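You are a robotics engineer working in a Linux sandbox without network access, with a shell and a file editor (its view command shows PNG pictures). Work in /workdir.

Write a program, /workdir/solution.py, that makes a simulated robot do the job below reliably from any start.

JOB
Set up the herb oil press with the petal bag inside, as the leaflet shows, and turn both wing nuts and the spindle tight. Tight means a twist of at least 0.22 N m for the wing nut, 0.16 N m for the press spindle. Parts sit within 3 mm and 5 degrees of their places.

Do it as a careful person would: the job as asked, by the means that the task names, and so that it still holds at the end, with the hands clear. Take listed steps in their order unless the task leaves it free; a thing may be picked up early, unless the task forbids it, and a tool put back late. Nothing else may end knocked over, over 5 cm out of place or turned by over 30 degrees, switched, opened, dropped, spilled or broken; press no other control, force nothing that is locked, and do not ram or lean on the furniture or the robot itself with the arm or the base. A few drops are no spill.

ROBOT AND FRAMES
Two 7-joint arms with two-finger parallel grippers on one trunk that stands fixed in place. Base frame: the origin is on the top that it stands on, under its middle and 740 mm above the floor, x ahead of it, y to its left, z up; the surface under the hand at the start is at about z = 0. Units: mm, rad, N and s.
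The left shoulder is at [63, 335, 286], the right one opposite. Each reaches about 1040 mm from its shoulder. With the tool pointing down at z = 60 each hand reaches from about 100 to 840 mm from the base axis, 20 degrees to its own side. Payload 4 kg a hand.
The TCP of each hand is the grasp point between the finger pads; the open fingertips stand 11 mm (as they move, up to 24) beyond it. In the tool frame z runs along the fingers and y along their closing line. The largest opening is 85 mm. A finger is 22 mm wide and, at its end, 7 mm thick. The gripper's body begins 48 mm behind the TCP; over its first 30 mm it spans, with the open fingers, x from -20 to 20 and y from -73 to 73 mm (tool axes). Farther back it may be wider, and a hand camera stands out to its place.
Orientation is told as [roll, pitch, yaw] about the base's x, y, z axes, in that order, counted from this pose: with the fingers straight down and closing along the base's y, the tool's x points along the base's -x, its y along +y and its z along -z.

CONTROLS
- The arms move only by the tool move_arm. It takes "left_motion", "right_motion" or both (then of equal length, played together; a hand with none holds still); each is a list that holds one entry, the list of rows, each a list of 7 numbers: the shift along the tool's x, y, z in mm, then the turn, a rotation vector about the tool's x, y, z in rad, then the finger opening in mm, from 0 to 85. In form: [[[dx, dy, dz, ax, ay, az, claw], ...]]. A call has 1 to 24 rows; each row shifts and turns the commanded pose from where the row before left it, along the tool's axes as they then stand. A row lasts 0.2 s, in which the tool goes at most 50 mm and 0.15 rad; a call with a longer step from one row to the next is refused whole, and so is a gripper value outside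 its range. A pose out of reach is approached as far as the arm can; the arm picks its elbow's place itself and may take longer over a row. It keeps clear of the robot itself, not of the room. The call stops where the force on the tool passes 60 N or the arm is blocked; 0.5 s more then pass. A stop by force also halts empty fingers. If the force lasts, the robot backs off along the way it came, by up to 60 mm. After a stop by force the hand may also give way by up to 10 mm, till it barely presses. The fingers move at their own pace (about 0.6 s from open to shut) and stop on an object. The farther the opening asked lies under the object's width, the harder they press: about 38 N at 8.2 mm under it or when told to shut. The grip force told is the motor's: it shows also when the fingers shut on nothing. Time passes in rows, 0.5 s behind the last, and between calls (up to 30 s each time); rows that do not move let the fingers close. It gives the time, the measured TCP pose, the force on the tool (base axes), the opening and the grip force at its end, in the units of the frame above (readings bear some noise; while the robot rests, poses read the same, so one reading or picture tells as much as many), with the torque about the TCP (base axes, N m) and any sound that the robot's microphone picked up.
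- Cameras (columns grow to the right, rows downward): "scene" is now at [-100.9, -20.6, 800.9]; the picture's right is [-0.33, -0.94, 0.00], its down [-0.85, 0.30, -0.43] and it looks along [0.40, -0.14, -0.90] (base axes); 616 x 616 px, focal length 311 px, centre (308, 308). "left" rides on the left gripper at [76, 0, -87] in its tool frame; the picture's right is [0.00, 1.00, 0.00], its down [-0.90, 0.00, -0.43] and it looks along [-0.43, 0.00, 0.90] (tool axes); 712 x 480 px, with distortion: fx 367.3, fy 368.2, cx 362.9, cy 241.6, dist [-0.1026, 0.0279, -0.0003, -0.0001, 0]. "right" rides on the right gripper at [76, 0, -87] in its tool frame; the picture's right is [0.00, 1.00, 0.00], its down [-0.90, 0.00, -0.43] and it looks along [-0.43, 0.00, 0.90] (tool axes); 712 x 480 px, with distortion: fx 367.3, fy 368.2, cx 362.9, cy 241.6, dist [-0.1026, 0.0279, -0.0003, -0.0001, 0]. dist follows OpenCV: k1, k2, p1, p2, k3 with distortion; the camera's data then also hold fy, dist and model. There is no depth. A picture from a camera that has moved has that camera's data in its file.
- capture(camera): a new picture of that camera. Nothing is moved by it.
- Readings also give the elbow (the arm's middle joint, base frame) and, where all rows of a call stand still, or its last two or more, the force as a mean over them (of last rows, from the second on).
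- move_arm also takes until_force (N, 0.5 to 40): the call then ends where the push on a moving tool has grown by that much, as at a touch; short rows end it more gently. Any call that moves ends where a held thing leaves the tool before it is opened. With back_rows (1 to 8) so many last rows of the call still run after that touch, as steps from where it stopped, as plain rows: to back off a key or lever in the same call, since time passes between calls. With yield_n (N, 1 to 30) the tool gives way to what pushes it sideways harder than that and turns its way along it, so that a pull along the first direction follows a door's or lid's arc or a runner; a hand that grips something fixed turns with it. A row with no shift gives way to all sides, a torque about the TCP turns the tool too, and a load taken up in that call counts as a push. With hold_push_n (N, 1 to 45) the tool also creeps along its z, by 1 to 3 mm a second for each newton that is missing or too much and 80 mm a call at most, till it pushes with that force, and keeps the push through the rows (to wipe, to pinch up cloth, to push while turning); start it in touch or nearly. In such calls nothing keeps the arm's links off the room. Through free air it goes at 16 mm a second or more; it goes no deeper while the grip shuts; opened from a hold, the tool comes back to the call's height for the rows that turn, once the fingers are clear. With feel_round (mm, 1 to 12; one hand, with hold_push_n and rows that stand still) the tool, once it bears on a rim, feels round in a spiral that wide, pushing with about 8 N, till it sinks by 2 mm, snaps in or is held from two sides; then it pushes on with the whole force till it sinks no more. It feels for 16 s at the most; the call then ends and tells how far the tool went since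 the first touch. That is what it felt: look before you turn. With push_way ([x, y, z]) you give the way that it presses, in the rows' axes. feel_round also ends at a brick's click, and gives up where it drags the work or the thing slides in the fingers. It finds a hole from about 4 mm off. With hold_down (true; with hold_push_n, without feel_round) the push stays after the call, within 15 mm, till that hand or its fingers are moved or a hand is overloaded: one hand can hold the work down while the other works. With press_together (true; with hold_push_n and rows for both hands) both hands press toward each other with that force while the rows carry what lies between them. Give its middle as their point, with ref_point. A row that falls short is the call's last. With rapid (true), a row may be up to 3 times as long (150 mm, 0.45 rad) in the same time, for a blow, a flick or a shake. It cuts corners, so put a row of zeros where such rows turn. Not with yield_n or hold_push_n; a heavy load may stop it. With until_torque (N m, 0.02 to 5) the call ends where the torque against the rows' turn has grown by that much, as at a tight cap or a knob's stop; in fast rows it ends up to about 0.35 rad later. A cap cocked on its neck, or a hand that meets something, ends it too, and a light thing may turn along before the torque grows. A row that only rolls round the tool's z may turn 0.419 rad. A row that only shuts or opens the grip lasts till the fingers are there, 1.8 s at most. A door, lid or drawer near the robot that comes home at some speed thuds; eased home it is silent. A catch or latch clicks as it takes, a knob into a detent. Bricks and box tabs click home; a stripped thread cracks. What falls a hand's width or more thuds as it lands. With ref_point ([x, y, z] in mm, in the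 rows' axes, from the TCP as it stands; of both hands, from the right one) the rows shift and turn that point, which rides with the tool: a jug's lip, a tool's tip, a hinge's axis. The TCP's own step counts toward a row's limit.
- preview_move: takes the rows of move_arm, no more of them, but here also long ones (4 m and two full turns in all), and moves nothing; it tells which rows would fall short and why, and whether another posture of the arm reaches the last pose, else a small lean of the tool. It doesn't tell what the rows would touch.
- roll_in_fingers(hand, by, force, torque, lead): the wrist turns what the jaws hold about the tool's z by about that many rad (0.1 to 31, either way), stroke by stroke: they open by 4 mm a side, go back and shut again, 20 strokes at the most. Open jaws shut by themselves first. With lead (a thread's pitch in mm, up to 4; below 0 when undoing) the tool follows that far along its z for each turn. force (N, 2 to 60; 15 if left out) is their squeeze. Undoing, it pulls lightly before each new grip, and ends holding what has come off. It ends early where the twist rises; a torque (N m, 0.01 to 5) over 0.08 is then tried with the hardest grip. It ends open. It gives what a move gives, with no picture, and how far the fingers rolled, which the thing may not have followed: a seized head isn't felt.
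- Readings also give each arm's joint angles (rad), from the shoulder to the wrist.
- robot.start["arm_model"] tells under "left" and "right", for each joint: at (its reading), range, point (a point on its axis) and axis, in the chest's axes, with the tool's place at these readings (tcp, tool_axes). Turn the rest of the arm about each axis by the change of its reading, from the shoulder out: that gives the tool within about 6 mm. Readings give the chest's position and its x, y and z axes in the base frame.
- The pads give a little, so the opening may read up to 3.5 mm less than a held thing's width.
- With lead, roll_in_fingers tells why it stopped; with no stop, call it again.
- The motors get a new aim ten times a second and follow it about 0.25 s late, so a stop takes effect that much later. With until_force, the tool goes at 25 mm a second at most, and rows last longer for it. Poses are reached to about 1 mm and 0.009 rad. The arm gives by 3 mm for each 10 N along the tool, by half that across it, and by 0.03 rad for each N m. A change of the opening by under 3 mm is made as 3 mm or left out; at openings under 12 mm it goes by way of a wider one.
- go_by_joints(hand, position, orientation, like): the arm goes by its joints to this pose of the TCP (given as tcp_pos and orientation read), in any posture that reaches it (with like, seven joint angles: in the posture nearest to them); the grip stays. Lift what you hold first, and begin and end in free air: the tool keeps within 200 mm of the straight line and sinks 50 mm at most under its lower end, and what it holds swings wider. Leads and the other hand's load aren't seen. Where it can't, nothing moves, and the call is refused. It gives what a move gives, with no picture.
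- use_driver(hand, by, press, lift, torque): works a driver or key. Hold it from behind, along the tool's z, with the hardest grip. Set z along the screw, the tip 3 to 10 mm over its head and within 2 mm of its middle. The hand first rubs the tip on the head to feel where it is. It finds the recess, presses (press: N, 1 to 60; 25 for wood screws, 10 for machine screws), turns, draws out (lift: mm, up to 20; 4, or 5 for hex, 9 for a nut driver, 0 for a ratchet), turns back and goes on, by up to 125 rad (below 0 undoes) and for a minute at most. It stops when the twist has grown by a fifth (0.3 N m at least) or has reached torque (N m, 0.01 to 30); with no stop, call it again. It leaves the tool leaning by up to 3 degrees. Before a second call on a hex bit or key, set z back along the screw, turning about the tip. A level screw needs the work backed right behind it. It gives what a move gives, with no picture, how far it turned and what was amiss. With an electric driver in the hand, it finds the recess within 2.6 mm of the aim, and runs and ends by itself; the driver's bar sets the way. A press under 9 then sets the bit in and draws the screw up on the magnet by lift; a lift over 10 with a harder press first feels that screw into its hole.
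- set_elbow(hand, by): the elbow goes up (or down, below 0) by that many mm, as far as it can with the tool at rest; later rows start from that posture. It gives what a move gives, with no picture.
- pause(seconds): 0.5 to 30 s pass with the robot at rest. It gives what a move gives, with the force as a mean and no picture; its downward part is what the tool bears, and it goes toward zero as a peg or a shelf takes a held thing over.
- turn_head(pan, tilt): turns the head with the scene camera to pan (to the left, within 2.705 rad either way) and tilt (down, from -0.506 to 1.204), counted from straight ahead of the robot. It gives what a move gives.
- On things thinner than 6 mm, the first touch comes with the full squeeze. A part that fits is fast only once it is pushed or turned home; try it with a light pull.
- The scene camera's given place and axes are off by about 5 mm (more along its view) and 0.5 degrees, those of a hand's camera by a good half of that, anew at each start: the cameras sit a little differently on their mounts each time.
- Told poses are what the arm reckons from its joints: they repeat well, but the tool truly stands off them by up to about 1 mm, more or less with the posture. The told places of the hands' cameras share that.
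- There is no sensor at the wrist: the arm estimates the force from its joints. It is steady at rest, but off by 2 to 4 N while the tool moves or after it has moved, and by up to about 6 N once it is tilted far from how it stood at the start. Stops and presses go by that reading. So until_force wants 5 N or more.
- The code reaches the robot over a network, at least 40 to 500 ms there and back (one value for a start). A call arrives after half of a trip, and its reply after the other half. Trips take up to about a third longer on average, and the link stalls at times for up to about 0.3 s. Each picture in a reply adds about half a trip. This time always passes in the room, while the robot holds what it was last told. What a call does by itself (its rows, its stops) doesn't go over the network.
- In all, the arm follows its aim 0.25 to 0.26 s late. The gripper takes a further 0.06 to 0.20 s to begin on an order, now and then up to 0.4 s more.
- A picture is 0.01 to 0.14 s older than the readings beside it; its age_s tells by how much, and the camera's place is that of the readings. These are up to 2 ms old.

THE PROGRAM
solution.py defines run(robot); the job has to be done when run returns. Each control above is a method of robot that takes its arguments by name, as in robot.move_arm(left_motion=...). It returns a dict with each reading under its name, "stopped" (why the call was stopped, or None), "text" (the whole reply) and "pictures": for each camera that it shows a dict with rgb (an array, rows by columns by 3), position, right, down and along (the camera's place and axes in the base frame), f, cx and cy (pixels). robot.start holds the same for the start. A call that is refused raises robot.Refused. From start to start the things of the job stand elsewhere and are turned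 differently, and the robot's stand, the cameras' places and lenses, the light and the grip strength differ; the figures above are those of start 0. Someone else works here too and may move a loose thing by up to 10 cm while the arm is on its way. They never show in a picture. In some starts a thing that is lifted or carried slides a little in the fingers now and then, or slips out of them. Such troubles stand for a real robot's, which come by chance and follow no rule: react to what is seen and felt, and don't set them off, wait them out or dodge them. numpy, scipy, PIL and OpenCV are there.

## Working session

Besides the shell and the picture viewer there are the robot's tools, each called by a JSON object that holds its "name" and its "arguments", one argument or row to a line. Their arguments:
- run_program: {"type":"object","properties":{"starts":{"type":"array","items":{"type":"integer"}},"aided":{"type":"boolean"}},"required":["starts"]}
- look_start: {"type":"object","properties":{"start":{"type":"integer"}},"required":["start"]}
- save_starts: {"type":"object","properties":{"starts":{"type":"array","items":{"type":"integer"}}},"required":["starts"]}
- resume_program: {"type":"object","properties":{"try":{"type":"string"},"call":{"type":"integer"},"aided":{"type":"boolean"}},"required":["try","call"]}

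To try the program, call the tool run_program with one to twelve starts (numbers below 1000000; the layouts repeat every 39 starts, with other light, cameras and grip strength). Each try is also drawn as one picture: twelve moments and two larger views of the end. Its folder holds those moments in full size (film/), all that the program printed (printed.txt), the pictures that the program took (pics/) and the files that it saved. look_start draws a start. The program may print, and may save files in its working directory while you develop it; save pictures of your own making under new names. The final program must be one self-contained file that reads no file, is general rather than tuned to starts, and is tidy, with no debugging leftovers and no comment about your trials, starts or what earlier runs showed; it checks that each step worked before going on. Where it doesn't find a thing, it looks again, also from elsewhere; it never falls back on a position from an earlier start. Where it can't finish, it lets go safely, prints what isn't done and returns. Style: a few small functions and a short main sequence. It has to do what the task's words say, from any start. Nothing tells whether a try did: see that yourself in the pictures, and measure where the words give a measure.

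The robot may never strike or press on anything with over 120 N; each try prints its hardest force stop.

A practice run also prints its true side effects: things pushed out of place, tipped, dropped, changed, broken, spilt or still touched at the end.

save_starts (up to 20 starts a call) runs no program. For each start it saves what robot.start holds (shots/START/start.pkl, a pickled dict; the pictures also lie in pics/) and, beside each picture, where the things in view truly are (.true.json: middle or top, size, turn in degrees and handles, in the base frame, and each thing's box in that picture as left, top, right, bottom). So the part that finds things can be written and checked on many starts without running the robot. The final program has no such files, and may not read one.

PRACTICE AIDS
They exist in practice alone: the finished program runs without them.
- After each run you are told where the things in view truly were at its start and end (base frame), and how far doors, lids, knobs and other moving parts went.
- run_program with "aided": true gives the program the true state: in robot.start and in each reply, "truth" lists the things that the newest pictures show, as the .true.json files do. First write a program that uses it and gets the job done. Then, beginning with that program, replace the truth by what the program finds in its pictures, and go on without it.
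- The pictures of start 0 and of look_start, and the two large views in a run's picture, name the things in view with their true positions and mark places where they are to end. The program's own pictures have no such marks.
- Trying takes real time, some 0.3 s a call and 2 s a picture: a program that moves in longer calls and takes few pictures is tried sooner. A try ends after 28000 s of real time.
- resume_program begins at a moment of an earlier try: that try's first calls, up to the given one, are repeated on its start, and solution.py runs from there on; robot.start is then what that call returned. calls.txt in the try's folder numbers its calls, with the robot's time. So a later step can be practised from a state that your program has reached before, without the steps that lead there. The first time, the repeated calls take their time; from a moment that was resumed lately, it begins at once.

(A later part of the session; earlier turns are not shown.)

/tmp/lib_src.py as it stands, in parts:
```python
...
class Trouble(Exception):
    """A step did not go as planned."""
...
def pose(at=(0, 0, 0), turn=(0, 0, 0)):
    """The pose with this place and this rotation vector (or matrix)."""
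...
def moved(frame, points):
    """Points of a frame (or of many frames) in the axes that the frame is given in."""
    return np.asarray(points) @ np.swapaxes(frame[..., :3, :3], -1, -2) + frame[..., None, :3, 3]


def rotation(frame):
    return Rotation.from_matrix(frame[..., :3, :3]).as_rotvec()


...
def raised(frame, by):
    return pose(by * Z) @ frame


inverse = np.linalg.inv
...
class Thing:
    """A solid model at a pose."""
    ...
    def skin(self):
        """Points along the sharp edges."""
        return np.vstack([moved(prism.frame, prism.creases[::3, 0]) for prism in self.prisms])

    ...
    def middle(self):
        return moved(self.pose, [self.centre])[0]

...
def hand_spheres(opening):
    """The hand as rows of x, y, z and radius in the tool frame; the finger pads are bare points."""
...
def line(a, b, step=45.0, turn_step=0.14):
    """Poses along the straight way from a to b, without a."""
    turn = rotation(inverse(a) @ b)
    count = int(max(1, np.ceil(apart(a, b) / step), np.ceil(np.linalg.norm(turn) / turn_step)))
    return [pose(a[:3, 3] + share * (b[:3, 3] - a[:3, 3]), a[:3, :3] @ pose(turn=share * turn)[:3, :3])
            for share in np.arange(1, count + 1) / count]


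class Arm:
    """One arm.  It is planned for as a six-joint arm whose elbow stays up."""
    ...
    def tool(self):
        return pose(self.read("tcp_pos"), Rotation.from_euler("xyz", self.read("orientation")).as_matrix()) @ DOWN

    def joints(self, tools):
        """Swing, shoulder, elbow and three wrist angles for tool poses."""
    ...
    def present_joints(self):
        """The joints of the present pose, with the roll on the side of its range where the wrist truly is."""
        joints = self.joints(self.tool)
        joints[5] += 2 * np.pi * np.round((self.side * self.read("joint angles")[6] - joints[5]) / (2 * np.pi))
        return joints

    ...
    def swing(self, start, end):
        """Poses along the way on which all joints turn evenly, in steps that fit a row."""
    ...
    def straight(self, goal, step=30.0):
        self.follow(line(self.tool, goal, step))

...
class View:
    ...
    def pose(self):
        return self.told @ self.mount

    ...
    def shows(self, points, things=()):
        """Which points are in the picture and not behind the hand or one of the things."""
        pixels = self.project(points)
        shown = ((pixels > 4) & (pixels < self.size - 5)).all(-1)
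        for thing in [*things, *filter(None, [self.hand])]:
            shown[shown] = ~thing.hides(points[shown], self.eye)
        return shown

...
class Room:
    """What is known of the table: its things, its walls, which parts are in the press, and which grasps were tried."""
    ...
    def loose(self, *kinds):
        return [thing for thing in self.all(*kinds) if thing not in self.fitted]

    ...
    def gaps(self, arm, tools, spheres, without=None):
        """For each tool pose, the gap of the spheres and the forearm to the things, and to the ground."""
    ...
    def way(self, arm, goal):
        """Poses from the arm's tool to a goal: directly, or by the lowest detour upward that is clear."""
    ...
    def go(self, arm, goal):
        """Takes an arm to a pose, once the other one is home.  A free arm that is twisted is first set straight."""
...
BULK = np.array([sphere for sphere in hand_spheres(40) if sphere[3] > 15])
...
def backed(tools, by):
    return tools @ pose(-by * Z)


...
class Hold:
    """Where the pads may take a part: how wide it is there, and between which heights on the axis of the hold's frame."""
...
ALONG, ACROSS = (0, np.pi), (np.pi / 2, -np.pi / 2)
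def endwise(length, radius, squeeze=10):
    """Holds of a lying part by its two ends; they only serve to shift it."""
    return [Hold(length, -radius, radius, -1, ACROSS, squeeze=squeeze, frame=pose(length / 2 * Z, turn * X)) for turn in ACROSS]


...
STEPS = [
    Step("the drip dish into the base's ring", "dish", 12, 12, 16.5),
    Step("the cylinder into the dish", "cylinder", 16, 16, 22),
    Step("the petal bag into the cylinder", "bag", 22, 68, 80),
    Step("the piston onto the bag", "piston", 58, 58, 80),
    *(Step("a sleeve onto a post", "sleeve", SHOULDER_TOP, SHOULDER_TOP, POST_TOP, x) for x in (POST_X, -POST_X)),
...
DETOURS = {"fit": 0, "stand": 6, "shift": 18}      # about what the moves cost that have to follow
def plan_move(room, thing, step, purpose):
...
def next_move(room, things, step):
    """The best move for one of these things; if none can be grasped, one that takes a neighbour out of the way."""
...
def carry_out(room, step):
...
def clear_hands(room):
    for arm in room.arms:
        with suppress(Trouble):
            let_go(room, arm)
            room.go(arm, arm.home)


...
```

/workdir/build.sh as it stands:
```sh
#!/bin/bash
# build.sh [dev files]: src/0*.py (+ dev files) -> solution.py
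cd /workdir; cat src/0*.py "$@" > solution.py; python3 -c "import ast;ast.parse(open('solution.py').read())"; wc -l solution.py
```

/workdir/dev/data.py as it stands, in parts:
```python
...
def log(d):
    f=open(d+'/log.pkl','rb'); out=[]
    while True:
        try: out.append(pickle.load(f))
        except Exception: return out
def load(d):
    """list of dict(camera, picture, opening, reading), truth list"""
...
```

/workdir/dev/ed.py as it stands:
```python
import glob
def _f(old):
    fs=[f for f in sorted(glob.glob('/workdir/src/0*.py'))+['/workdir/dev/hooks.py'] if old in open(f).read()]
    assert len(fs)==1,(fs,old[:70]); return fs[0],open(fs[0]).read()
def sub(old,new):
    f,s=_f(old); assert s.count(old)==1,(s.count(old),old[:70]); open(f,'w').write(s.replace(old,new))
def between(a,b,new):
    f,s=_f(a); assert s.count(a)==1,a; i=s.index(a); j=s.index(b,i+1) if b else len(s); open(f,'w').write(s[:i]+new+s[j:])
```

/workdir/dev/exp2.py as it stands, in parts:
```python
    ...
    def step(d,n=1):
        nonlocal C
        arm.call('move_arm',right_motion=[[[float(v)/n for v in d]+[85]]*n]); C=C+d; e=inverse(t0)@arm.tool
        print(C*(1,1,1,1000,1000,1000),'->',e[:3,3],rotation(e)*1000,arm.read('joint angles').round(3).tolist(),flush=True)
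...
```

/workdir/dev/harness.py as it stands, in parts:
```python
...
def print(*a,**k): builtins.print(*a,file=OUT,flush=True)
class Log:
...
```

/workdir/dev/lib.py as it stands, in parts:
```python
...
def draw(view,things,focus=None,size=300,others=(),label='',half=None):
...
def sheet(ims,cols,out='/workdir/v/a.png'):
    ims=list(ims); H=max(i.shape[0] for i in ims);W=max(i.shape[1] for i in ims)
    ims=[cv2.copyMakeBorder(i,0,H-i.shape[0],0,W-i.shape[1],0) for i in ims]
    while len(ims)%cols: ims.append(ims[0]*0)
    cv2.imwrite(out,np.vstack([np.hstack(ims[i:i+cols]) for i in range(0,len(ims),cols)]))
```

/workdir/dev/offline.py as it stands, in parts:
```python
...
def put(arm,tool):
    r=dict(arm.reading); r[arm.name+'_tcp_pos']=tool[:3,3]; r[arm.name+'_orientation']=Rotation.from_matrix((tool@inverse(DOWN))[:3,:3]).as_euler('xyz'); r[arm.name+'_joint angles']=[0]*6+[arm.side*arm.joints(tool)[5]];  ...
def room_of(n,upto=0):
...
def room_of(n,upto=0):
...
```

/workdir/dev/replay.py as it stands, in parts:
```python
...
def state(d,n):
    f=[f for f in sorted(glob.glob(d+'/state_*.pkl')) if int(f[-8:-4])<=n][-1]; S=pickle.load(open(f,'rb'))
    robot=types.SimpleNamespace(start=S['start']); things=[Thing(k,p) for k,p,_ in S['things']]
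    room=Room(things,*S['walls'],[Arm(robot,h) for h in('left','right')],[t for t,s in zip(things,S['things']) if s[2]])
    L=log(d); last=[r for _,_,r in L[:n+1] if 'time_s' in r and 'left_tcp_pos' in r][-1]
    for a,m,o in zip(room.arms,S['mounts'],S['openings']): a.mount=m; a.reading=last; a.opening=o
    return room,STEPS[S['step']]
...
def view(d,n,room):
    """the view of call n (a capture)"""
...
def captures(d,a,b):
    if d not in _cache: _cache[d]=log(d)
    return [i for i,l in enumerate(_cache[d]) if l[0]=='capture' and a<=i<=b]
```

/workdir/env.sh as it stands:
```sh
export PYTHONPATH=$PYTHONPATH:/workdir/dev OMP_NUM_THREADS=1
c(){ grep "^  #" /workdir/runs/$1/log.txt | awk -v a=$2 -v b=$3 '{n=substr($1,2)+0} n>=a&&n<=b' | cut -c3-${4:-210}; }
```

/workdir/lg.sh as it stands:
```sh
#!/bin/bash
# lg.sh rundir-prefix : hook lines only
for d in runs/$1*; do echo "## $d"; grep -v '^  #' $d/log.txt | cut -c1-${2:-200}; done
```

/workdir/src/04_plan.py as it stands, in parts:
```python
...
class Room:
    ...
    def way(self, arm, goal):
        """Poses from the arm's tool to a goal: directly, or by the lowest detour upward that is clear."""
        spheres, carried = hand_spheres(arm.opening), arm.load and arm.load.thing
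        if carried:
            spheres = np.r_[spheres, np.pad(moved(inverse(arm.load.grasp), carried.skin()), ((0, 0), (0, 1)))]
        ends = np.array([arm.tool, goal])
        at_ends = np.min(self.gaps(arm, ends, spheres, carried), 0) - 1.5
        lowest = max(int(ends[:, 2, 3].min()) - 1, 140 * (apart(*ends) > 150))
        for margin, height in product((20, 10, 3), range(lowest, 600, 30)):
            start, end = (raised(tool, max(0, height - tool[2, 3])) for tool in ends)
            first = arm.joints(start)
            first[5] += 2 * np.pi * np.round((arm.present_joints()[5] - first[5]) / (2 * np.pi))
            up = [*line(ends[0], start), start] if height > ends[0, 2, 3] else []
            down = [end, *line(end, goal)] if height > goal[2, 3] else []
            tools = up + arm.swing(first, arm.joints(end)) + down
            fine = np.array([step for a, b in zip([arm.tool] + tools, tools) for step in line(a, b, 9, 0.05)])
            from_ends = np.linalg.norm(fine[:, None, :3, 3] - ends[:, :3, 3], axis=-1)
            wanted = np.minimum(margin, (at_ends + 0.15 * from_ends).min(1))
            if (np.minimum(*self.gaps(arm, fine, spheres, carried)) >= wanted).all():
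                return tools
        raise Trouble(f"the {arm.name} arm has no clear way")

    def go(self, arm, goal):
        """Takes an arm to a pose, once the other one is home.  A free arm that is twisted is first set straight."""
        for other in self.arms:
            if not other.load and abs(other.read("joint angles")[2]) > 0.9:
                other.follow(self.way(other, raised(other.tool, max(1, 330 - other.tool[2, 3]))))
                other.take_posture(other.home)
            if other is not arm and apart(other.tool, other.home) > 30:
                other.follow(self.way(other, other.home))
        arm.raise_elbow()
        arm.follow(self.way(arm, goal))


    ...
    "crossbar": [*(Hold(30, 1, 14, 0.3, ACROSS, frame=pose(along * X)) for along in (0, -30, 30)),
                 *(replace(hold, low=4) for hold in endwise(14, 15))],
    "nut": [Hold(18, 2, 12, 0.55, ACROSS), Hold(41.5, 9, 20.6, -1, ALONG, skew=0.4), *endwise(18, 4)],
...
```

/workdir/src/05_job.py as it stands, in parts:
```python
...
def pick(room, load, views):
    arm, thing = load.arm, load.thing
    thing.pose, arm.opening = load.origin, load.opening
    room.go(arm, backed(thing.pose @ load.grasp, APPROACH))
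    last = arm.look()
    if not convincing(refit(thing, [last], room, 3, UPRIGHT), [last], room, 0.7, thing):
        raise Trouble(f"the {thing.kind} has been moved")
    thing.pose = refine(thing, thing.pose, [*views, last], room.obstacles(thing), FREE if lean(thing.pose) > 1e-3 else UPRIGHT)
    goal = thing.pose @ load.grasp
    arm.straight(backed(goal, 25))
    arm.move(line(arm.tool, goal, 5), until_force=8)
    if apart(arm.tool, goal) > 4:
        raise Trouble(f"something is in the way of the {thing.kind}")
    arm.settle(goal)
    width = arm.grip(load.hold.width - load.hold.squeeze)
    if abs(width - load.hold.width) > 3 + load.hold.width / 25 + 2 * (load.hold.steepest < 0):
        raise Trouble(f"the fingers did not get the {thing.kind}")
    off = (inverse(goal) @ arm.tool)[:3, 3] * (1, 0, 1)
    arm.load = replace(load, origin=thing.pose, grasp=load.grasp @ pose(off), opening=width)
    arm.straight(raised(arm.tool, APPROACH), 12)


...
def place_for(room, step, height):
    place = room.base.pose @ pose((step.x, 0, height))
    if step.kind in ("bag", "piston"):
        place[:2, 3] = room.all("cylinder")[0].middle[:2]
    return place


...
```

```bash
cd /workdir; . ./env.sh; cat > /tmp/t12.py <<'EOF'
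from offline import *
room=room_of(11); step=STEPS[0]
print([(t.kind,t.middle.round().astype(int).tolist()) for t in room.things],room.back,room.right,room.left)
m=next_move(room,room.loose('dish'),step); ld=m.load; a=ld.arm; th=ld.thing; th.pose=ld.origin; tool=th.pose@ld.grasp
print(m.cost,a.joints(tool),a.joints(m.place@ld.grasp))
put(a,raised(tool,45)); a.load=ld; a.opening=ld.hold.width
goal=raised(m.place@ld.grasp,30+step.mouth-step.rest)
spheres=np.r_[hand_spheres(a.opening), np.pad(moved(inverse(ld.grasp), th.skin()), ((0, 0), (0, 1)))]
print(room.gaps(a,np.array([a.tool,goal]),spheres,th))
for h in (140,200,260,320):
    start,end=(raised(t,max(0,h-t[2,3])) for t in (a.tool,goal))
    for nm,tl in (('up',line(a.tool,start,15)),('sw',a.swing(a.joints(start),a.joints(end))),('dn',line(end,goal,15))):
        print(h,nm,np.minimum(*room.gaps(a,np.array(tl),spheres,th)).round().astype(int))
EOF
python3 /tmp/t12.py; ls runs/023_start11 runs/023_start11/pics | head -40 | tr '\n' ' '
```

```text
[('base', [238, 52, 70]), ('board', [273, -227, 4]), ('board', [265, 380, 4]), ('leaflet', [530, 53, 132]), ('column', [0, 0, 165]), ('column', [57, 334, 165]), ('column', [59, -335, 165]), ('pegs', [256, -243, 16]), ('holder', [358, -187, 23]), ('crossbar', [273, -307, 25]), ('dish', [201, 348, 18]), ('piston', [338, 245, 30]), ('bag', [325, 417, 26]), ('nut', [305, -247, 19]), ('nut', [403, -158, 19]), ('cylinder', [221, 445, 42]), ('spindle', [397, -220, 24]), ('sleeve', [395, -292, 34]), ('sleeve', [348, -381, 9])] 620.0 -536.0 648.0
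11.51872348888037 [1.28 1.18 0.69 0.1  1.35 0.86] [ 1.05  0.72  1.75 -0.02  0.8  -0.11]
(array([20.06, 16.55]), array([41.29, 46.5 ]))
140 up [19 14  6  3]
140 sw [25 25 25 16 -2 -1 21]
140 dn [21 21 17 17]
200 up [19 13  5  3  2  2  2  2]
200 sw [25 25 25 25 25 25 25]
200 dn [24 22 22 21 21 21 17 17]
260 up [19 12  4  3  2  2  2  2  2  2  2  1]
260 sw [-1 25 25 25 25 25 25]
260 dn [25 25 25 25 24 22 22 21 21 21 17 17]
320 up [ 19  12   4   3   2   2   2   2   2   2   2  -1 -15 -19 -19 -20]
320 sw [-15  -9  19  25  25  25  25]
320 dn [25 25 25 25 25 25 25 25 25 22 22 21 21 21 17 17]
runs/023_start11: calls.txt film film.png log.pkl log.txt pics printed.txt solution.py state_0040.pkl  runs/023_start11/pics: 000_left.json 000_left.png 000_right.json 000_right.png 000_scene.json 000_scene.png 010_scene.json 010_scene.png 012_left.json 012_left.png 015_left.json 015_left.png 017_left.json 017_left.png 020_left.json 020_left.png 022_left.json 022_left.png 027_left.json 027_left.png 030_left.json 030_left.png 035_right.json 035_right.png 038_right.json 038_right.png 040_right.json 040_right.png 
```

```bash
cd /workdir; . ./env.sh; cat > /tmp/t13.py <<'EOF'
from offline import *
import replay
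room,step=replay.state('runs/022_start22',9999)
print([(t.kind,t.middle.round().astype(int).tolist()) for t in room.things],room.back,room.right,room.left)
cb=room.loose('crossbar')[0]; print(cb.pose)
L=log('runs/022_start22'); 
print([ (t['name'],t['centre'],t.get('tilt')) for t in [r for _,_,r in L if r.get('truth')][-1]['truth'] if 'cross' in t['name']])
caps=replay.captures('runs/022_start22',0,9999)
ims=[]
for n in caps[::-1]:
    v=replay.view('runs/022_start22',n,room)
    if v.shows(cb.middle[None])[0] and np.linalg.norm(v.eye-cb.middle)<420: ims.append(draw(v,[cb],cb,380,label=str(n)))
    if len(ims)==3: break
sheet(ims,3)
EOF
python3 /tmp/t13.py
```

```text
[('base', [238, -147, 70]), ('board', [251, 131, 4]), ('board', [274, -416, 4]), ('leaflet', [536, -145, 132]), ('column', [0, 0, 165]), ('column', [63, 334, 165]), ('column', [61, -335, 165]), ('pegs', [256, -431, 16]), ('holder', [360, -379, 23]), ('crossbar', [350, -548, 12]), ('dish', [239, -146, 25]), ('piston', [237, -144, 81]), ('bag', [236, -146, 40]), ('nut', [363, -323, 19]), ('nut', [190, -413, 19]), ('cylinder', [237, -145, 48]), ('spindle', [361, -380, 51]), ('sleeve', [238, -217, 86]), ('sleeve', [239, -77, 86])] 628.0 -716.0 448.0
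[[   1.      0.02   -0.01  349.86]
 [  -0.03    0.9    -0.43 -544.82]
 [   0.      0.43    0.9     5.86]
 [   0.      0.      0.      1.  ]]
[('crossbar', [349.0, -548.0, 13.0], 26)]
```

View /workdir/v/a.png

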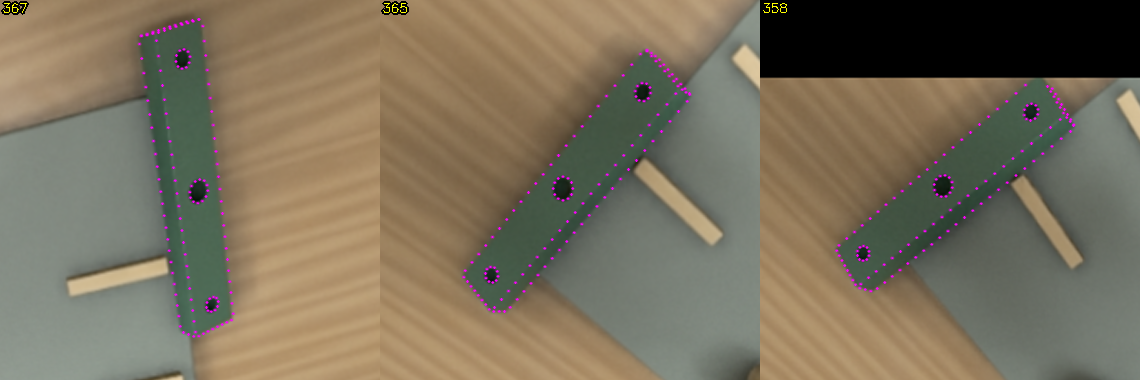

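```bash
cd /workdir; . ./env.sh; python3 - <<'EOF'
from ed import *
sub('''                 *(replace(hold, low=4) for hold in endwise(14, 15))],''','''                 *(Hold(32, 1, 14, -1, ACROSS, squeeze=12, frame=pose(7 * Z, cant * X) @ pose(-7 * Z)) for cant in (-0.25, 0.25)),
                 *(replace(hold, low=4) for hold in endwise(14, 15))],''')
sub('product((20, 10, 3), range','product((20, 10, 3, 0), range')
EOF
cat > /tmp/t14.py <<'EOF'
from offline import *
import replay
room,step=replay.state('runs/022_start22',9999)
for a in room.arms: put(a,a.home)
cb=room.loose('crossbar')[0]
for p in DETOURS:
    t=time.time(); m=plan_move(room,cb,step,p); print(p,m.cost,time.time()-t)
    if m.load: print(m.load.hold.width,m.load.opening,m.load.origin@m.load.grasp,m.place,m.place@m.load.grasp,sep='\n')
EOF
python3 /tmp/t14.py
```

```text
fit inf 0.01900458335876465
stand 24.887712471514256 2.146531820297241
32
48
[[   1.     -0.03    0.01  349.57]
 [  -0.03   -0.98    0.19 -552.1 ]
 [   0.     -0.19   -0.98   34.16]
 [   0.      0.      0.      1.  ]]
[[ -0.5   -0.87   0.   240.  ]
 [  0.87  -0.5    0.   104.  ]
 [  0.     0.     1.     9.  ]
 [  0.     0.     0.     1.  ]]
[[ -0.5    0.84   0.21 235.2 ]
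 [  0.87   0.48   0.12 101.23]
 [ -0.     0.25  -0.97  37.69]
 [  0.     0.     0.     1.  ]]
shift 36.887712471514256 2.42364764213562
32
48
[[   1.     -0.03    0.01  349.57]
 [  -0.03   -0.98    0.19 -552.1 ]
 [   0.     -0.19   -0.98   34.16]
 [   0.      0.      0.      1.  ]]
[[ -0.5   -0.87   0.   240.  ]
 [  0.87  -0.5    0.   104.  ]
 [  0.     0.     1.     9.  ]
 [  0.     0.     0.     1.  ]]
[[ -0.5    0.84   0.21 235.2 ]
 [  0.87   0.48   0.12 101.23]
 [ -0.     0.25  -0.97  37.69]
 [  0.     0.     0.     1.  ]]
```

```bash
cd /workdir; ls dev; ls runs/022_start22/state* | tr '\n' ' '; cat dev/harness.py
```

```text
__pycache__
base0.py
crop.py
data.py
dims.py
ed.py
elbow.py
exp1.py
exp2.py
exp3.py
exp4.py
fits0.pkl
fits1.pkl
geo.py
harness.py
hooks.py
kin0.py
lib.py
mont.py
offline.py
replay.py
survey.py
survey1.py
t10.py
t13.py
t8.py
runs/022_start22/state_0040.pkl runs/022_start22/state_0061.pkl runs/022_start22/state_0084.pkl runs/022_start22/state_0105.pkl runs/022_start22/state_0129.pkl runs/022_start22/state_0161.pkl runs/022_start22/state_0187.pkl runs/022_start22/state_0220.pkl runs/022_start22/state_0251.pkl runs/022_start22/state_0280.pkl runs/022_start22/state_0309.pkl runs/022_start22/state_0338.pkl runs/022_start22/state_0369.pkl """dev only: wraps the robot, logs calls and truth"""
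import time,pickle,numpy as np,builtins
OUT=open("log.txt","a")
def print(*a,**k): builtins.print(*a,file=OUT,flush=True)
class Log:
    def __init__(s,robot):
        s.r=robot; s.start=robot.start; s.Refused=robot.Refused; s.n=0; s.t0=time.time(); s.truth=robot.start.get('truth'); s.f=open('log.pkl','wb'); s.last=robot.start
        pickle.dump(('start',{},{k:v for k,v in robot.start.items() if k!='pictures'}),s.f)
    def __getattr__(s,name):
        def f(**k):
            s.n+=1; t=time.time()
            try: r=getattr(s.r,name)(**k)
            except s.Refused as e: print(f'  #{s.n} {name} REFUSED {e}'); raise
            if r.get('truth'): s.truth=r['truth']
            pickle.dump((name,k,{a:(b if a!='pictures' else {c:{x:y for x,y in p.items() if x!='rgb'} for c,p in b.items()}) for a,b in r.items()}),s.f); s.f.flush()
            h=k.get('hand') or ('left' if 'left_motion' in k else 'right')
            if 'time_s' in r:
                s.last=r; rows=k.get(h+'_motion'); opt={a:(np.round(b,2).tolist() if not isinstance(b,str) else b) for a,b in k.items() if 'motion' not in a and a!='hand'}
                extra={a:b for a,b in r.items() if not a.startswith(('left','right','chest','head','time','text','truth','pictures','stopped'))}
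                print(f"  #{s.n} t{r['time_s']} {h[0]} {name if name!='move_arm' else len(rows[0])} {opt or ''} p{r[h+'_tcp_pos']} o{r[h+'_orientation']} F{r[h+'_force']} Tz{r[h+'_torque'][2]} op{rows[0][-1][6] if rows else ''}/{r[h+'_opening']} g{r[h+'_grasp_force']} q{np.round(r[h+'_joint angles'],1).tolist()} {r['stopped'] or ''} {extra or ''} [{time.time()-t:.1f}|{time.time()-s.t0:.0f}]".replace(', ',','),flush=True)
            else: print(f"  #{s.n} {name} {k.get('camera','')} {r['text'][:200] if name!='capture' else ''} [{time.time()-t:.1f}]",flush=True)
            return r
        return f
    def true(s,word):
        return [(t['centre'],t['yaw'],t['tilt']) for t in s.truth or [] if word in t['name']]
```

```bash
cd /workdir; . ./env.sh; cat > /tmp/t15.py <<'EOF'
from lib import *
for d in sorted(glob.glob('runs/02[0-2]_*'))+sorted(glob.glob('runs/01[1-7]_*')):
    try: L=log(d)
    except Exception as e: continue
    seq=[];last=None
    for i,(nm,k,r) in enumerate(L):
        T={t['name']:t for t in r.get('truth') or []}
        b=[t for n,t in T.items() if 'base' in n]; g=[t for n,t in T.items() if 'bag' in n]; c=[t for n,t in T.items() if 'cylinder' in n]
        if b and g and c:
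            o=np.subtract(g[0]['centre'],b[0]['centre']); oc=np.subtract(c[0]['centre'],b[0]['centre'])
            if np.hypot(*o[:2])<8:
                s=f"{o[:2].astype(int).tolist()}z{g[0]['centre'][2]:.0f}t{g[0]['tilt']:.0f}c{oc[:2].astype(int).tolist()}".replace(' ','')
                if s!=last: seq.append(f'#{i}{s}'); last=s
    if seq: print(d[5:],' '.join(seq[:9]))
EOF
python3 /tmp/t15.py; grep -h "^confirm" runs/022*/log.txt | awk 'NR%1==0' | grep " 4[0-9]\.\] err\| 39\.\] err" | cut -c1-150
```

```text
021_start1 #133[-1,0]z127t180c[1,0] #135[1,0]z103t180c[1,0] #136[1,1]z83t180c[1,0] #137[0,1]z40t180c[1,0]
021_start27 #129[-1,-2]z127t180c[0,-1] #130[0,-1]z127t179c[0,-1] #131[1,-2]z103t173c[0,-1] #132[-1,-1]z103t173c[0,-1] #133[0,-1]z104t173c[0,-1] #134[1,-1]z83t173c[0,-1] #135[2,-1]z40t180c[0,-1] #201[2,0]z40t180c[0,0]
021_start35 #141[0,0]z129t0c[-1,0] #142[-1,0]z129t0c[-1,0] #143[0,0]z102t0c[-1,0] #144[-1,1]z102t0c[-1,0] #145[-1,0]z102t0c[-1,0] #146[-1,0]z82t0c[-1,0] #147[-2,-1]z40t0c[-1,0] #167[-2,-1]z40t0c[2,-2] #168[0,-1]z41t2c[5,-5]
022_start22 #97[-1,2]z127t1c[-1,1] #99[-2,1]z128t1c[-1,1] #100[-2,2]z102t1c[-1,1] #102[-3,2]z83t1c[-1,1] #103[-2,2]z40t0c[-1,1] #126[-2,2]z40t0c[-1,2]
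022_start23 #126[-2,1]z128t0c[0,1] #128[0,1]z128t1c[0,1] #129[-1,1]z102t0c[0,1] #130[0,0]z102t0c[0,1] #131[-1,2]z103t0c[0,1] #132[-1,0]z103t0c[0,1] #133[-1,1]z83t0c[0,1] #134[-1,1]z40t0c[0,1]
022_start27 #99[1,-1]z129t179c[0,0] #102[1,0]z102t179c[0,0] #103[1,-1]z102t179c[0,0] #104[0,-1]z82t179c[0,0] #105[3,0]z40t180c[1,0]
022_start4 #95[1,1]z127t0c[1,0] #98[2,1]z101t0c[1,0] #99[2,1]z102t0c[1,0] #100[1,1]z81t0c[1,0] #101[1,1]z40t0c[1,0]
011_start35 #33[0,0]z124t0c[1,0] #34[1,1]z103t0c[1,0] #35[0,-1]z104t0c[1,0] #36[0,0]z103t0c[1,0] #37[0,-1]z80t1c[1,0] #38[0,-1]z40t0c[1,0]
012_start35 #0[0,-1]z40t0c[1,0]
confirm #84 [ 238. -146.   48.] err[ 1.1  1.4 -0.3] t0/0 local [-1.7 -1.7  0. ] [0s]
confirm #105 [ 236. -146.   40.] err[ 0.2 -0.   0. ] t0/0 local [ 0.4 -0.5  0. ] [0s]
confirm #87 [237. -46.  48.] err[-0.8  0.9 -0.5] t0/0 local [-1.  -0.6  0. ] [0s]
confirm #136 [237. -47.  40.] err[ 0.5  0.1 -0.2] t0/0 local [0.5 0.2 0. ] [0s]
confirm #85 [326.  45.  48.] err[ 0.5 -0.8 -0.2] t0/0 local [0.2 0.2 0. ] [0s]
confirm #113 [330.  45.  41.] err[ 0.5 -0.8  0.7] t10/180 local [ 0.1 -0.2  1. ] [1s]
confirm #81 [ 239. -148.   48.] err[-0.   0.5 -0.2] t0/0 local [-0.3  0.8  0. ] [0s]
confirm #103 [ 239. -148.   40.] err[ 0.4 -0.5  0. ] t0/0 local [-0.   0.2  0. ] [0s]
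```

```bash
cd /workdir; . ./env.sh; cat > dev/resume.py <<'EOF'

def restored(robot,path):
    import types
    S=pickle.load(open(path,'rb')); things=[Thing(k,p) for k,p,_ in S['things']]
    arms=[Arm(types.SimpleNamespace(start=S['start']),h) for h in('left','right')]
    room=Room(things,*S['walls'],arms,[t for t,s in zip(things,S['things']) if s[2]])
    for a,m,o in zip(arms,S['mounts'],S['openings']):
        a.robot=robot; a.mount=m; a.opening=o
        a.reading=robot.start if 'left_tcp_pos' in robot.start else robot.pause(seconds=0.5)
    return room,S['step']
def resume_run(robot,path,count=99,body=None):
    R[0]=Log(robot)
    try:
        room,first=restored(R[0],path)
        if body: return body(room)
        for step in STEPS[first:first+count]: carry_out(room,step)
        clear_hands(room)
    except Exception: say(traceback.format_exc()); builtins.print('CRASH',traceback.format_exc()[-300:])
EOF
cat > /tmp/r1.py <<'EOF'
def run(robot): resume_run(robot,'/workdir/runs/022_start22/state_0251.pkl',1)
EOF
./build.sh dev/hooks.py dev/resume.py /tmp/r1.py; ./lg.sh 022_start22 | grep "====\|TROU" | head -12; c 022_start22 250 252 150; sed -n 249,253p runs/022_start22/calls.txt | cut -c1-100; ls runs/022_start27/state* | tr '\n' ' '
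```

```text
1712 solution.py
carry_out #61 ==== dish done t=126.2 real=149 [5s]
carry_out #84 ==== cylinder done t=166.0 real=215 [9s]
carry_out #105 ==== bag done t=200.9 real=264 [7s]
carry_out #129 ==== piston done t=249.9 real=341 [13s]
carry_out #161 ==== sleeve done t=294.5 real=415 [5s]
carry_out #187 ==== sleeve done t=334.9 real=481 [7s]
TROUBLE #187: the crossbar cannot be grasped @ next_move < bring < advance < carry_out
TROUBLE #220: the crossbar cannot be grasped @ next_move < bring < advance < carry_out
TROUBLE #251: the crossbar cannot be grasped @ next_move < bring < advance < carry_out
TROUBLE #280: the crossbar cannot be grasped @ next_move < bring < advance < carry_out
TROUBLE #309: the crossbar cannot be grasped @ next_move < bring < advance < carry_out
TROUBLE #338: the crossbar cannot be grasped @ next_move < bring < advance < carry_out
#250 t468.9 r 16  p[309.0,-357.4,314.0] o[0.004,-0.002,-1.335] F[2.4,-2.2,1.1] Tz-0.07 op85.0/84.7 g0.1 q[-0.0,-0.1,0.1,2.0,0.0,1.3,1.9]   [3.6|639]
#251 capture right  [1.0]
#252 t471.6 l 1  p[462.7,333.9,450.1] o[-0.002,0.0,3.138] F[-0.5,-0.7,-0.6] Tz0.03 op85.0/85.1 g0.2 q[0.2,0.2,0.3,1.1,-0.1,1.8,0.1]   [2.1|643]
249 465.0 s capture
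250 468.9 s move_arm
251 468.9 s capture
252 471.6 s move_arm
253 472.3 s move_arm
runs/022_start27/state_0039.pkl runs/022_start27/state_0062.pkl runs/022_start27/state_0085.pkl runs/022_start27/state_0113.pkl runs/022_start27/state_0144.pkl runs/022_start27/state_0174.pkl runs/022_start27/state_0204.pkl runs/022_start27/state_0234.pkl runs/022_start27/state_0263.pkl runs/022_start27/state_0293.pkl 
```

```bash
cd /workdir; . ./env.sh; sed -i 's/state_0251/state_0187/' /tmp/r1.py; ./build.sh dev/hooks.py dev/resume.py /tmp/r1.py; c 022_start22 186 187 150
```

```text
1712 solution.py
#186 t334.9 r 3  p[236.9,-76.9,153.5] o[0.007,0.002,-0.656] F[0.5,1.0,1.8] Tz-0.17 op28.0/27.7 g0.1 q[0.3,0.3,-0.8,2.2,0.3,0.8,1.2]   [1.6|480]
#187 capture right  [0.9]
```

{"name": "resume_program", "arguments": {
  "try": "022_start22",
  "call": 187,
  "aided": true
}}

```text
start 22: the program ran to its end; ended at 441 s after 52 calls; force stops 0; side effects: none; picture: runs/025_start22/film.png
truly, at the start (base frame, mm): press base middle [238.0, -148.0, 70.0], turned -90.0 degrees; drip dish middle [199.0, 80.0, 22.0], turned -80.0 degrees; perforated cylinder middle [263.0, 264.0, 39.0], turned -90.0 degrees; petal bag middle [327.0, 185.0, 27.0], turned 83.0 degrees; wooden piston middle [354.0, 14.0, 30.0], turned 165.0 degrees; crossbar middle [349.0, -548.0, 13.0], turned 178.0 degrees; spacer sleeve middle [370.0, -446.0, 34.0], turned -152.0 degrees; spacer sleeve middle [333.0, -449.0, 34.0], turned 19.0 degrees; wing nut middle [189.0, -414.0, 21.0], turned -2.0 degrees; wing nut middle [362.0, -324.0, 18.0], turned -7.0 degrees; press spindle middle [361.0, -380.0, 51.0], turned 178.0 degrees; press leaflet middle [528.0, -148.0, 133.0], turned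 -90.0 degrees; screw board middle [274.0, -417.0, 19.0], turned -92.0 degrees
truly, at the end (base frame, mm): press base middle [238.0, -148.0, 70.0], turned -90.0 degrees; drip dish middle [238.0, -147.0, 25.0], turned -20.0 degrees; perforated cylinder middle [237.0, -146.0, 48.0], turned 167.0 degrees; wooden piston middle [237.0, -146.0, 81.0], turned 108.0 degrees; crossbar middle [348.0, -547.0, 13.0], turned 178.0 degrees; spacer sleeve middle [238.0, -78.0, 86.0], turned -82.0 degrees; spacer sleeve middle [238.0, -218.0, 86.0], turned 127.0 degrees; wing nut middle [189.0, -414.0, 21.0], turned -2.0 degrees; wing nut middle [364.0, -324.0, 18.0], turned -7.0 degrees; press spindle middle [361.0, -380.0, 51.0], turned 178.0 degrees; screw board middle [274.0, -417.0, 19.0], turned -92.0 degrees; desk fan plug middle [636.0, 560.0, 290.0], turned -90.0 degrees; desk fan cord middle [371.0, 603.0, 171.0]
CRASH  room.go(arm, tool)
    ~~~~~~~^^^^^^^^^^^
  File "solution.py", line 879, in go
    arm.follow(self.way(arm, goal))
               ~~~~~~~~^^^^^^^^^^^
  File "solution.py", line 868, in way
    raise Trouble(f"the {arm.name} arm has no clear way")
<run_path>.Trouble: the right arm has no clear way
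```

```bash
cd /workdir; . ./env.sh; ./lg.sh 025 170 | head -30; c 025_start22 1 22 200
```

```text
## runs/025_start22
next_move #0 crossbar stand 25 right w32/48 tilt 11>14 to [240. 104.   9.] [5s]
inspect #7 crossbar [ 350. -548.   12.] err[ 0.7 -0.  -0.8] t20/26 moved 0.3 sup 0.82 [2s]
next_move #7 crossbar fit 16 right w30/46 tilt 25>15 to [ 238. -147.  111.] [3s]
pick #18 op 30.0 [ 348. -546.   56.] err[-0.7  0.4  0. ] t26/27 [1s]
TROUBLE #19: the right arm has no clear way @ way < go < put_in < bring < advance < carry_out < resume_run
TROUBLE #22: the right arm has no clear way @ way < go < set_down < put_aside < let_go < recover < carry_out < resume_run
TROUBLE #23: the right arm has no clear way @ way < go < set_down < put_aside < let_go < recover < carry_out < resume_run
TROUBLE #24: the right arm has no clear way @ way < go < set_down < put_aside < let_go < recover < carry_out < resume_run
TROUBLE #30: the right arm has no clear way @ way < go < views_round < find_base < recover < carry_out < resume_run
TROUBLE #35: the right arm has no clear way @ way < go < views_round < find_base < recover < carry_out < resume_run
TROUBLE #40: the right arm has no clear way @ way < go < views_round < find_base < recover < carry_out < resume_run
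TROUBLE #44: the right arm has no clear way @ way < go < views_round < find_base < recover < carry_out < resume_run
TROUBLE #48: the right arm has no clear way @ way < go < views_round < find_base < recover < carry_out < resume_run
TROUBLE #52: the right arm has no clear way @ way < go < views_round < find_base < recover < carry_out < resume_run
Traceback (most recent call last):
  File "solution.py", line 1709, in resume_run
    for step in STEPS[first:first+count]: carry_out(room,step)
                                          ~~~~~~~~~^^^^^^^^^^^
  File "solution.py", line 1657, in g
    r=f(*a,**k)
  File "solution.py", line 1609, in carry_out
    recover(room, step)
    ~~~~~~~^^^^^^^^^^^^
  File "solution.py", line 1599, in recover
    find_base(room)
    ~~~~~~~~~^^^^^^
  File "solution.py", line 1657, in g
    r=f(*a,**k)
  File "solution.py", line 1195, in find_base
#1 t340.8 l 1  p[463.3,332.6,452.0] o[-0.005,0.0,3.142] F[-1.0,0.3,-1.7] Tz0.05 op85.0/85.1 g0.0 q[0.6,0.3,0.9,1.2,-0.2,1.8,0.2]   [4.8|10]
#2 t343.8 l go_by_joints {'position': [463.2,334.4,450.0],'like': [-0.0,0.22,0.0,1.15,0.0,1.77,0.0],'orientation': [0.0,-0.0,3.14]} p[463.5,334.1,450.2] o[0.0,-0.004,-3.138] F[-1.3,0.0,0.5] Tz-0.1 o
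#3 t345.9 r set_elbow {'by': 85.65} p[237.2,-77.0,152.7] o[0.005,0.004,-0.656] F[0.1,2.0,0.3] Tz-0.23 op/27.7 g0.0 q[0.8,0.2,-0.1,2.2,0.0,0.7,1.5]   [3.3|16]
#4 t349.0 r 12  p[361.1,-522.4,141.8] o[-0.004,0.0,-1.962] F[3.0,0.6,0.6] Tz-0.06 op85.0/85.1 g0.1 q[-0.3,0.4,0.4,2.1,-0.2,0.8,2.0]   [2.6|18]
#5 capture right  [1.2]
#6 t353.4 r 18  p[360.8,-572.7,142.5] o[-0.005,0.004,1.963] F[2.4,3.1,-0.7] Tz0.13 op85.0/85.1 g0.1 q[0.0,0.6,1.0,2.0,-0.6,0.9,0.1]   [3.6|23]
#7 capture right  [1.3]
#8 t359.4 r 5  p[360.5,-572.8,329.3] o[-0.007,0.007,1.965] F[0.4,0.7,0.4] Tz-0.1 op46.0/46.4 g0.0 q[0.2,0.3,1.3,1.6,-0.3,1.4,-0.1]   [6.6|36]
#9 t363.4 r go_by_joints {'position': [460.9,-335.3,450.0],'like': [0.0,0.22,0.0,1.15,-0.0,1.77,-0.0],'orientation': [0.0,-0.0,3.14]} p[460.9,-334.9,450.1] o[0.0,-0.003,3.14] F[0.7,-0.1,0.0] Tz-0.07
#10 t369.9 r 24  p[332.6,-570.6,139.0] o[0.37,-0.257,-0.122] F[2.6,-0.5,2.3] Tz-0.05 op46.0/46.4 g0.0 q[-0.6,0.5,0.7,2.0,-0.8,1.1,-1.5]   [7.8|49]
#11 t371.1 r 3  p[331.8,-570.3,74.3] o[0.372,-0.246,-0.126] F[0.4,-0.2,2.0] Tz0.03 op46.0/46.4 g0.0 q[-0.7,0.7,0.6,2.1,-0.9,1.0,-1.3]   [1.3|51]
#12 capture right  [2.1]
#13 t372.1 r 1  p[337.6,-568.5,54.7] o[0.471,-0.239,-0.15] F[0.2,-0.8,2.0] Tz0.0 op46.0/46.4 g0.2 q[-0.7,0.8,0.6,2.0,-0.9,1.1,-1.3]   [1.1|54]
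#14 t373.9 r 6 {'until_force': 8} p[343.4,-558.3,33.6] o[0.469,-0.237,-0.141] F[-2.0,-2.5,7.6] Tz-0.18 op46.0/46.4 g0.4 q[-0.7,0.8,0.5,2.0,-1.0,1.0,-1.3]   [2.7|57]
#15 t374.6 r 1  p[343.8,-558.1,33.6] o[0.471,-0.236,-0.15] F[-2.6,-1.8,7.7] Tz-0.22 op46.0/46.4 g0.5 q[-0.7,0.8,0.5,2.0,-1.0,1.0,-1.3]   [1.0|58]
#16 t375.4 r 1  p[344.1,-557.9,33.4] o[0.468,-0.236,-0.15] F[-3.3,-2.5,8.3] Tz-0.17 op46.0/46.7 g1.9 q[-0.7,0.8,0.5,2.0,-1.0,1.0,-1.3]   [0.9|59]
#17 t376.6 r 1  p[345.2,-556.1,31.8] o[0.475,-0.234,-0.152] F[-1.2,-1.5,7.0] Tz-0.14 op20.0/30.0 g40.1 q[-0.7,0.8,0.5,2.0,-1.0,1.0,-1.3]   [2.3|61]
#18 t377.9 r 4  p[344.0,-554.9,74.9] o[0.476,-0.234,-0.152] F[1.1,1.1,-3.6] Tz-0.01 op20.0/30.0 g40.6 q[-0.7,0.7,0.6,2.0,-0.9,1.1,-1.4]   [3.3|64]
#19 t379.1 r set_elbow {'by': 104.17} p[344.3,-554.8,74.7] o[0.476,-0.234,-0.152] F[0.3,0.3,-0.7] Tz-0.26 op/30.0 g40.1 q[-0.8,0.7,0.4,2.0,-0.8,1.0,-1.5]   [2.6|67]
#20 t384.1 l 1  p[463.5,334.2,450.1] o[0.0,-0.004,-3.14] F[-1.5,-0.2,0.6] Tz-0.04 op85.0/85.1 g0.1 q[0.0,0.2,0.0,1.1,-0.0,1.8,0.0]   [9.2|80]
#21 t385.0 l 1  p[463.5,334.2,450.1] o[0.0,-0.004,-3.14] F[-1.5,0.2,0.3] Tz-0.04 op85.0/85.1 g0.1 q[0.0,0.2,0.0,1.1,-0.0,1.8,0.0]   [1.7|82]
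#22 t387.4 r 9  p[344.1,-555.6,196.9] o[0.475,-0.234,-0.152] F[2.0,0.0,-2.3] Tz-0.15 op20.0/30.0 g40.7 q[-0.7,0.4,0.5,1.9,-0.7,1.3,-1.7]   [5.0|87]
```

```bash
cd /workdir; . ./env.sh; python3 - <<'EOF'
from ed import *
between('''        for margin, height in product((20, 10, 3, 0)''','''    def go(self, arm, goal):''','''        narrow_ways = []
        for height in range(lowest, 600, 30):
            start, end = (raised(tool, max(0, height - tool[2, 3])) for tool in ends)
            first = arm.joints(start)
            first[5] += 2 * np.pi * np.round((arm.present_joints()[5] - first[5]) / (2 * np.pi))
            up = [*line(ends[0], start), start] if height > ends[0, 2, 3] else []
            down = [end, *line(end, goal)] if height > goal[2, 3] else []
            tools = up + arm.swing(first, arm.joints(end)) + down
            fine = np.array([step for a, b in zip([arm.tool] + tools, tools) for step in line(a, b, 9, 0.05)])
            from_ends = np.linalg.norm(fine[:, None, :3, 3] - ends[:, :3, 3], axis=-1)
            gaps = np.minimum(*self.gaps(arm, fine, spheres, carried))
            narrow = gaps[gaps < np.minimum(20, (at_ends + 0.15 * from_ends).min(1))]
            if not narrow.size:
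                return tools
            if narrow.min() >= min(0, 2 * at_ends[0]):
                narrow_ways.append((np.exp(-narrow / 4).sum() + height / 1000, tools))
        if not narrow_ways:
            raise Trouble(f"the {arm.name} arm has no clear way")
        return min(narrow_ways, key=lambda way: way[0])[1]

''')
sub('''    goal = thing.pose @ load.grasp
    arm.straight(backed(goal, 25))''','''    goal = ideal = thing.pose @ load.grasp
    if np.min(room.gaps(arm, ideal, BULK, thing)) < 0:
        goal = pose(ideal[:3, 3], arm.tool[:3, :3])
    arm.straight(backed(goal, 25))''')
sub('''    off = (inverse(goal) @ arm.tool)[:3, 3] * (1, 0, 1)
    arm.load = replace(load, origin=thing.pose, grasp=load.grasp @ pose(off), opening=width)''','''    off = inverse(ideal) @ arm.tool      # the pads bring the thing into line, all but along and about their faces
    arm.load = replace(load, origin=thing.pose, grasp=load.grasp @ pose(off[:3, 3] * (1, 0, 1), rotation(off) * Y), opening=width)''')
sub('''    if step.kind in ("bag", "piston"):''','''    if step.kind == "piston":''')
EOF
./build.sh dev/hooks.py dev/resume.py /tmp/r1.py
```

```text
1720 solution.py
```

{"name": "resume_program", "arguments": {
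  "try": "022_start22",
  "call": 187,
  "aided": true
}}

```text
start 22: the program ran to its end; ended at 453 s after 63 calls; force stops 0; side effects: none; picture: runs/026_start22/film.png
truly, at the start (base frame, mm): press base middle [238.0, -148.0, 70.0], turned -90.0 degrees; drip dish middle [199.0, 80.0, 22.0], turned -80.0 degrees; perforated cylinder middle [263.0, 264.0, 39.0], turned -90.0 degrees; petal bag middle [327.0, 185.0, 27.0], turned 83.0 degrees; wooden piston middle [354.0, 14.0, 30.0], turned 165.0 degrees; crossbar middle [349.0, -548.0, 13.0], turned 178.0 degrees; spacer sleeve middle [370.0, -446.0, 34.0], turned -152.0 degrees; spacer sleeve middle [333.0, -449.0, 34.0], turned 19.0 degrees; wing nut middle [189.0, -414.0, 21.0], turned -2.0 degrees; wing nut middle [362.0, -324.0, 18.0], turned -7.0 degrees; press spindle middle [361.0, -380.0, 51.0], turned 178.0 degrees; press leaflet middle [528.0, -148.0, 133.0], turned -90.0 degrees; screw board middle [274.0, -417.0, 19.0], turned -92.0 degrees
truly, at the end (base frame, mm): press base middle [238.0, -148.0, 70.0], turned -90.0 degrees; drip dish middle [238.0, -147.0, 25.0], turned -20.0 degrees; perforated cylinder middle [237.0, -146.0, 48.0], turned 167.0 degrees; wooden piston middle [237.0, -146.0, 81.0], turned 108.0 degrees; crossbar middle [237.0, -148.0, 118.0], turned -90.0 degrees; spacer sleeve middle [238.0, -78.0, 86.0], turned -82.0 degrees; spacer sleeve middle [238.0, -218.0, 86.0], turned 127.0 degrees; wing nut middle [189.0, -414.0, 21.0], turned -2.0 degrees; wing nut middle [364.0, -324.0, 18.0], turned -7.0 degrees; press spindle middle [361.0, -380.0, 51.0], turned 178.0 degrees; desk fan plug middle [636.0, 560.0, 290.0], turned -90.0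 degrees; desk fan cord middle [371.0, 603.0, 171.0]; press leaflet middle [528.0, -148.0, 133.0], turned -90.0 degrees
```

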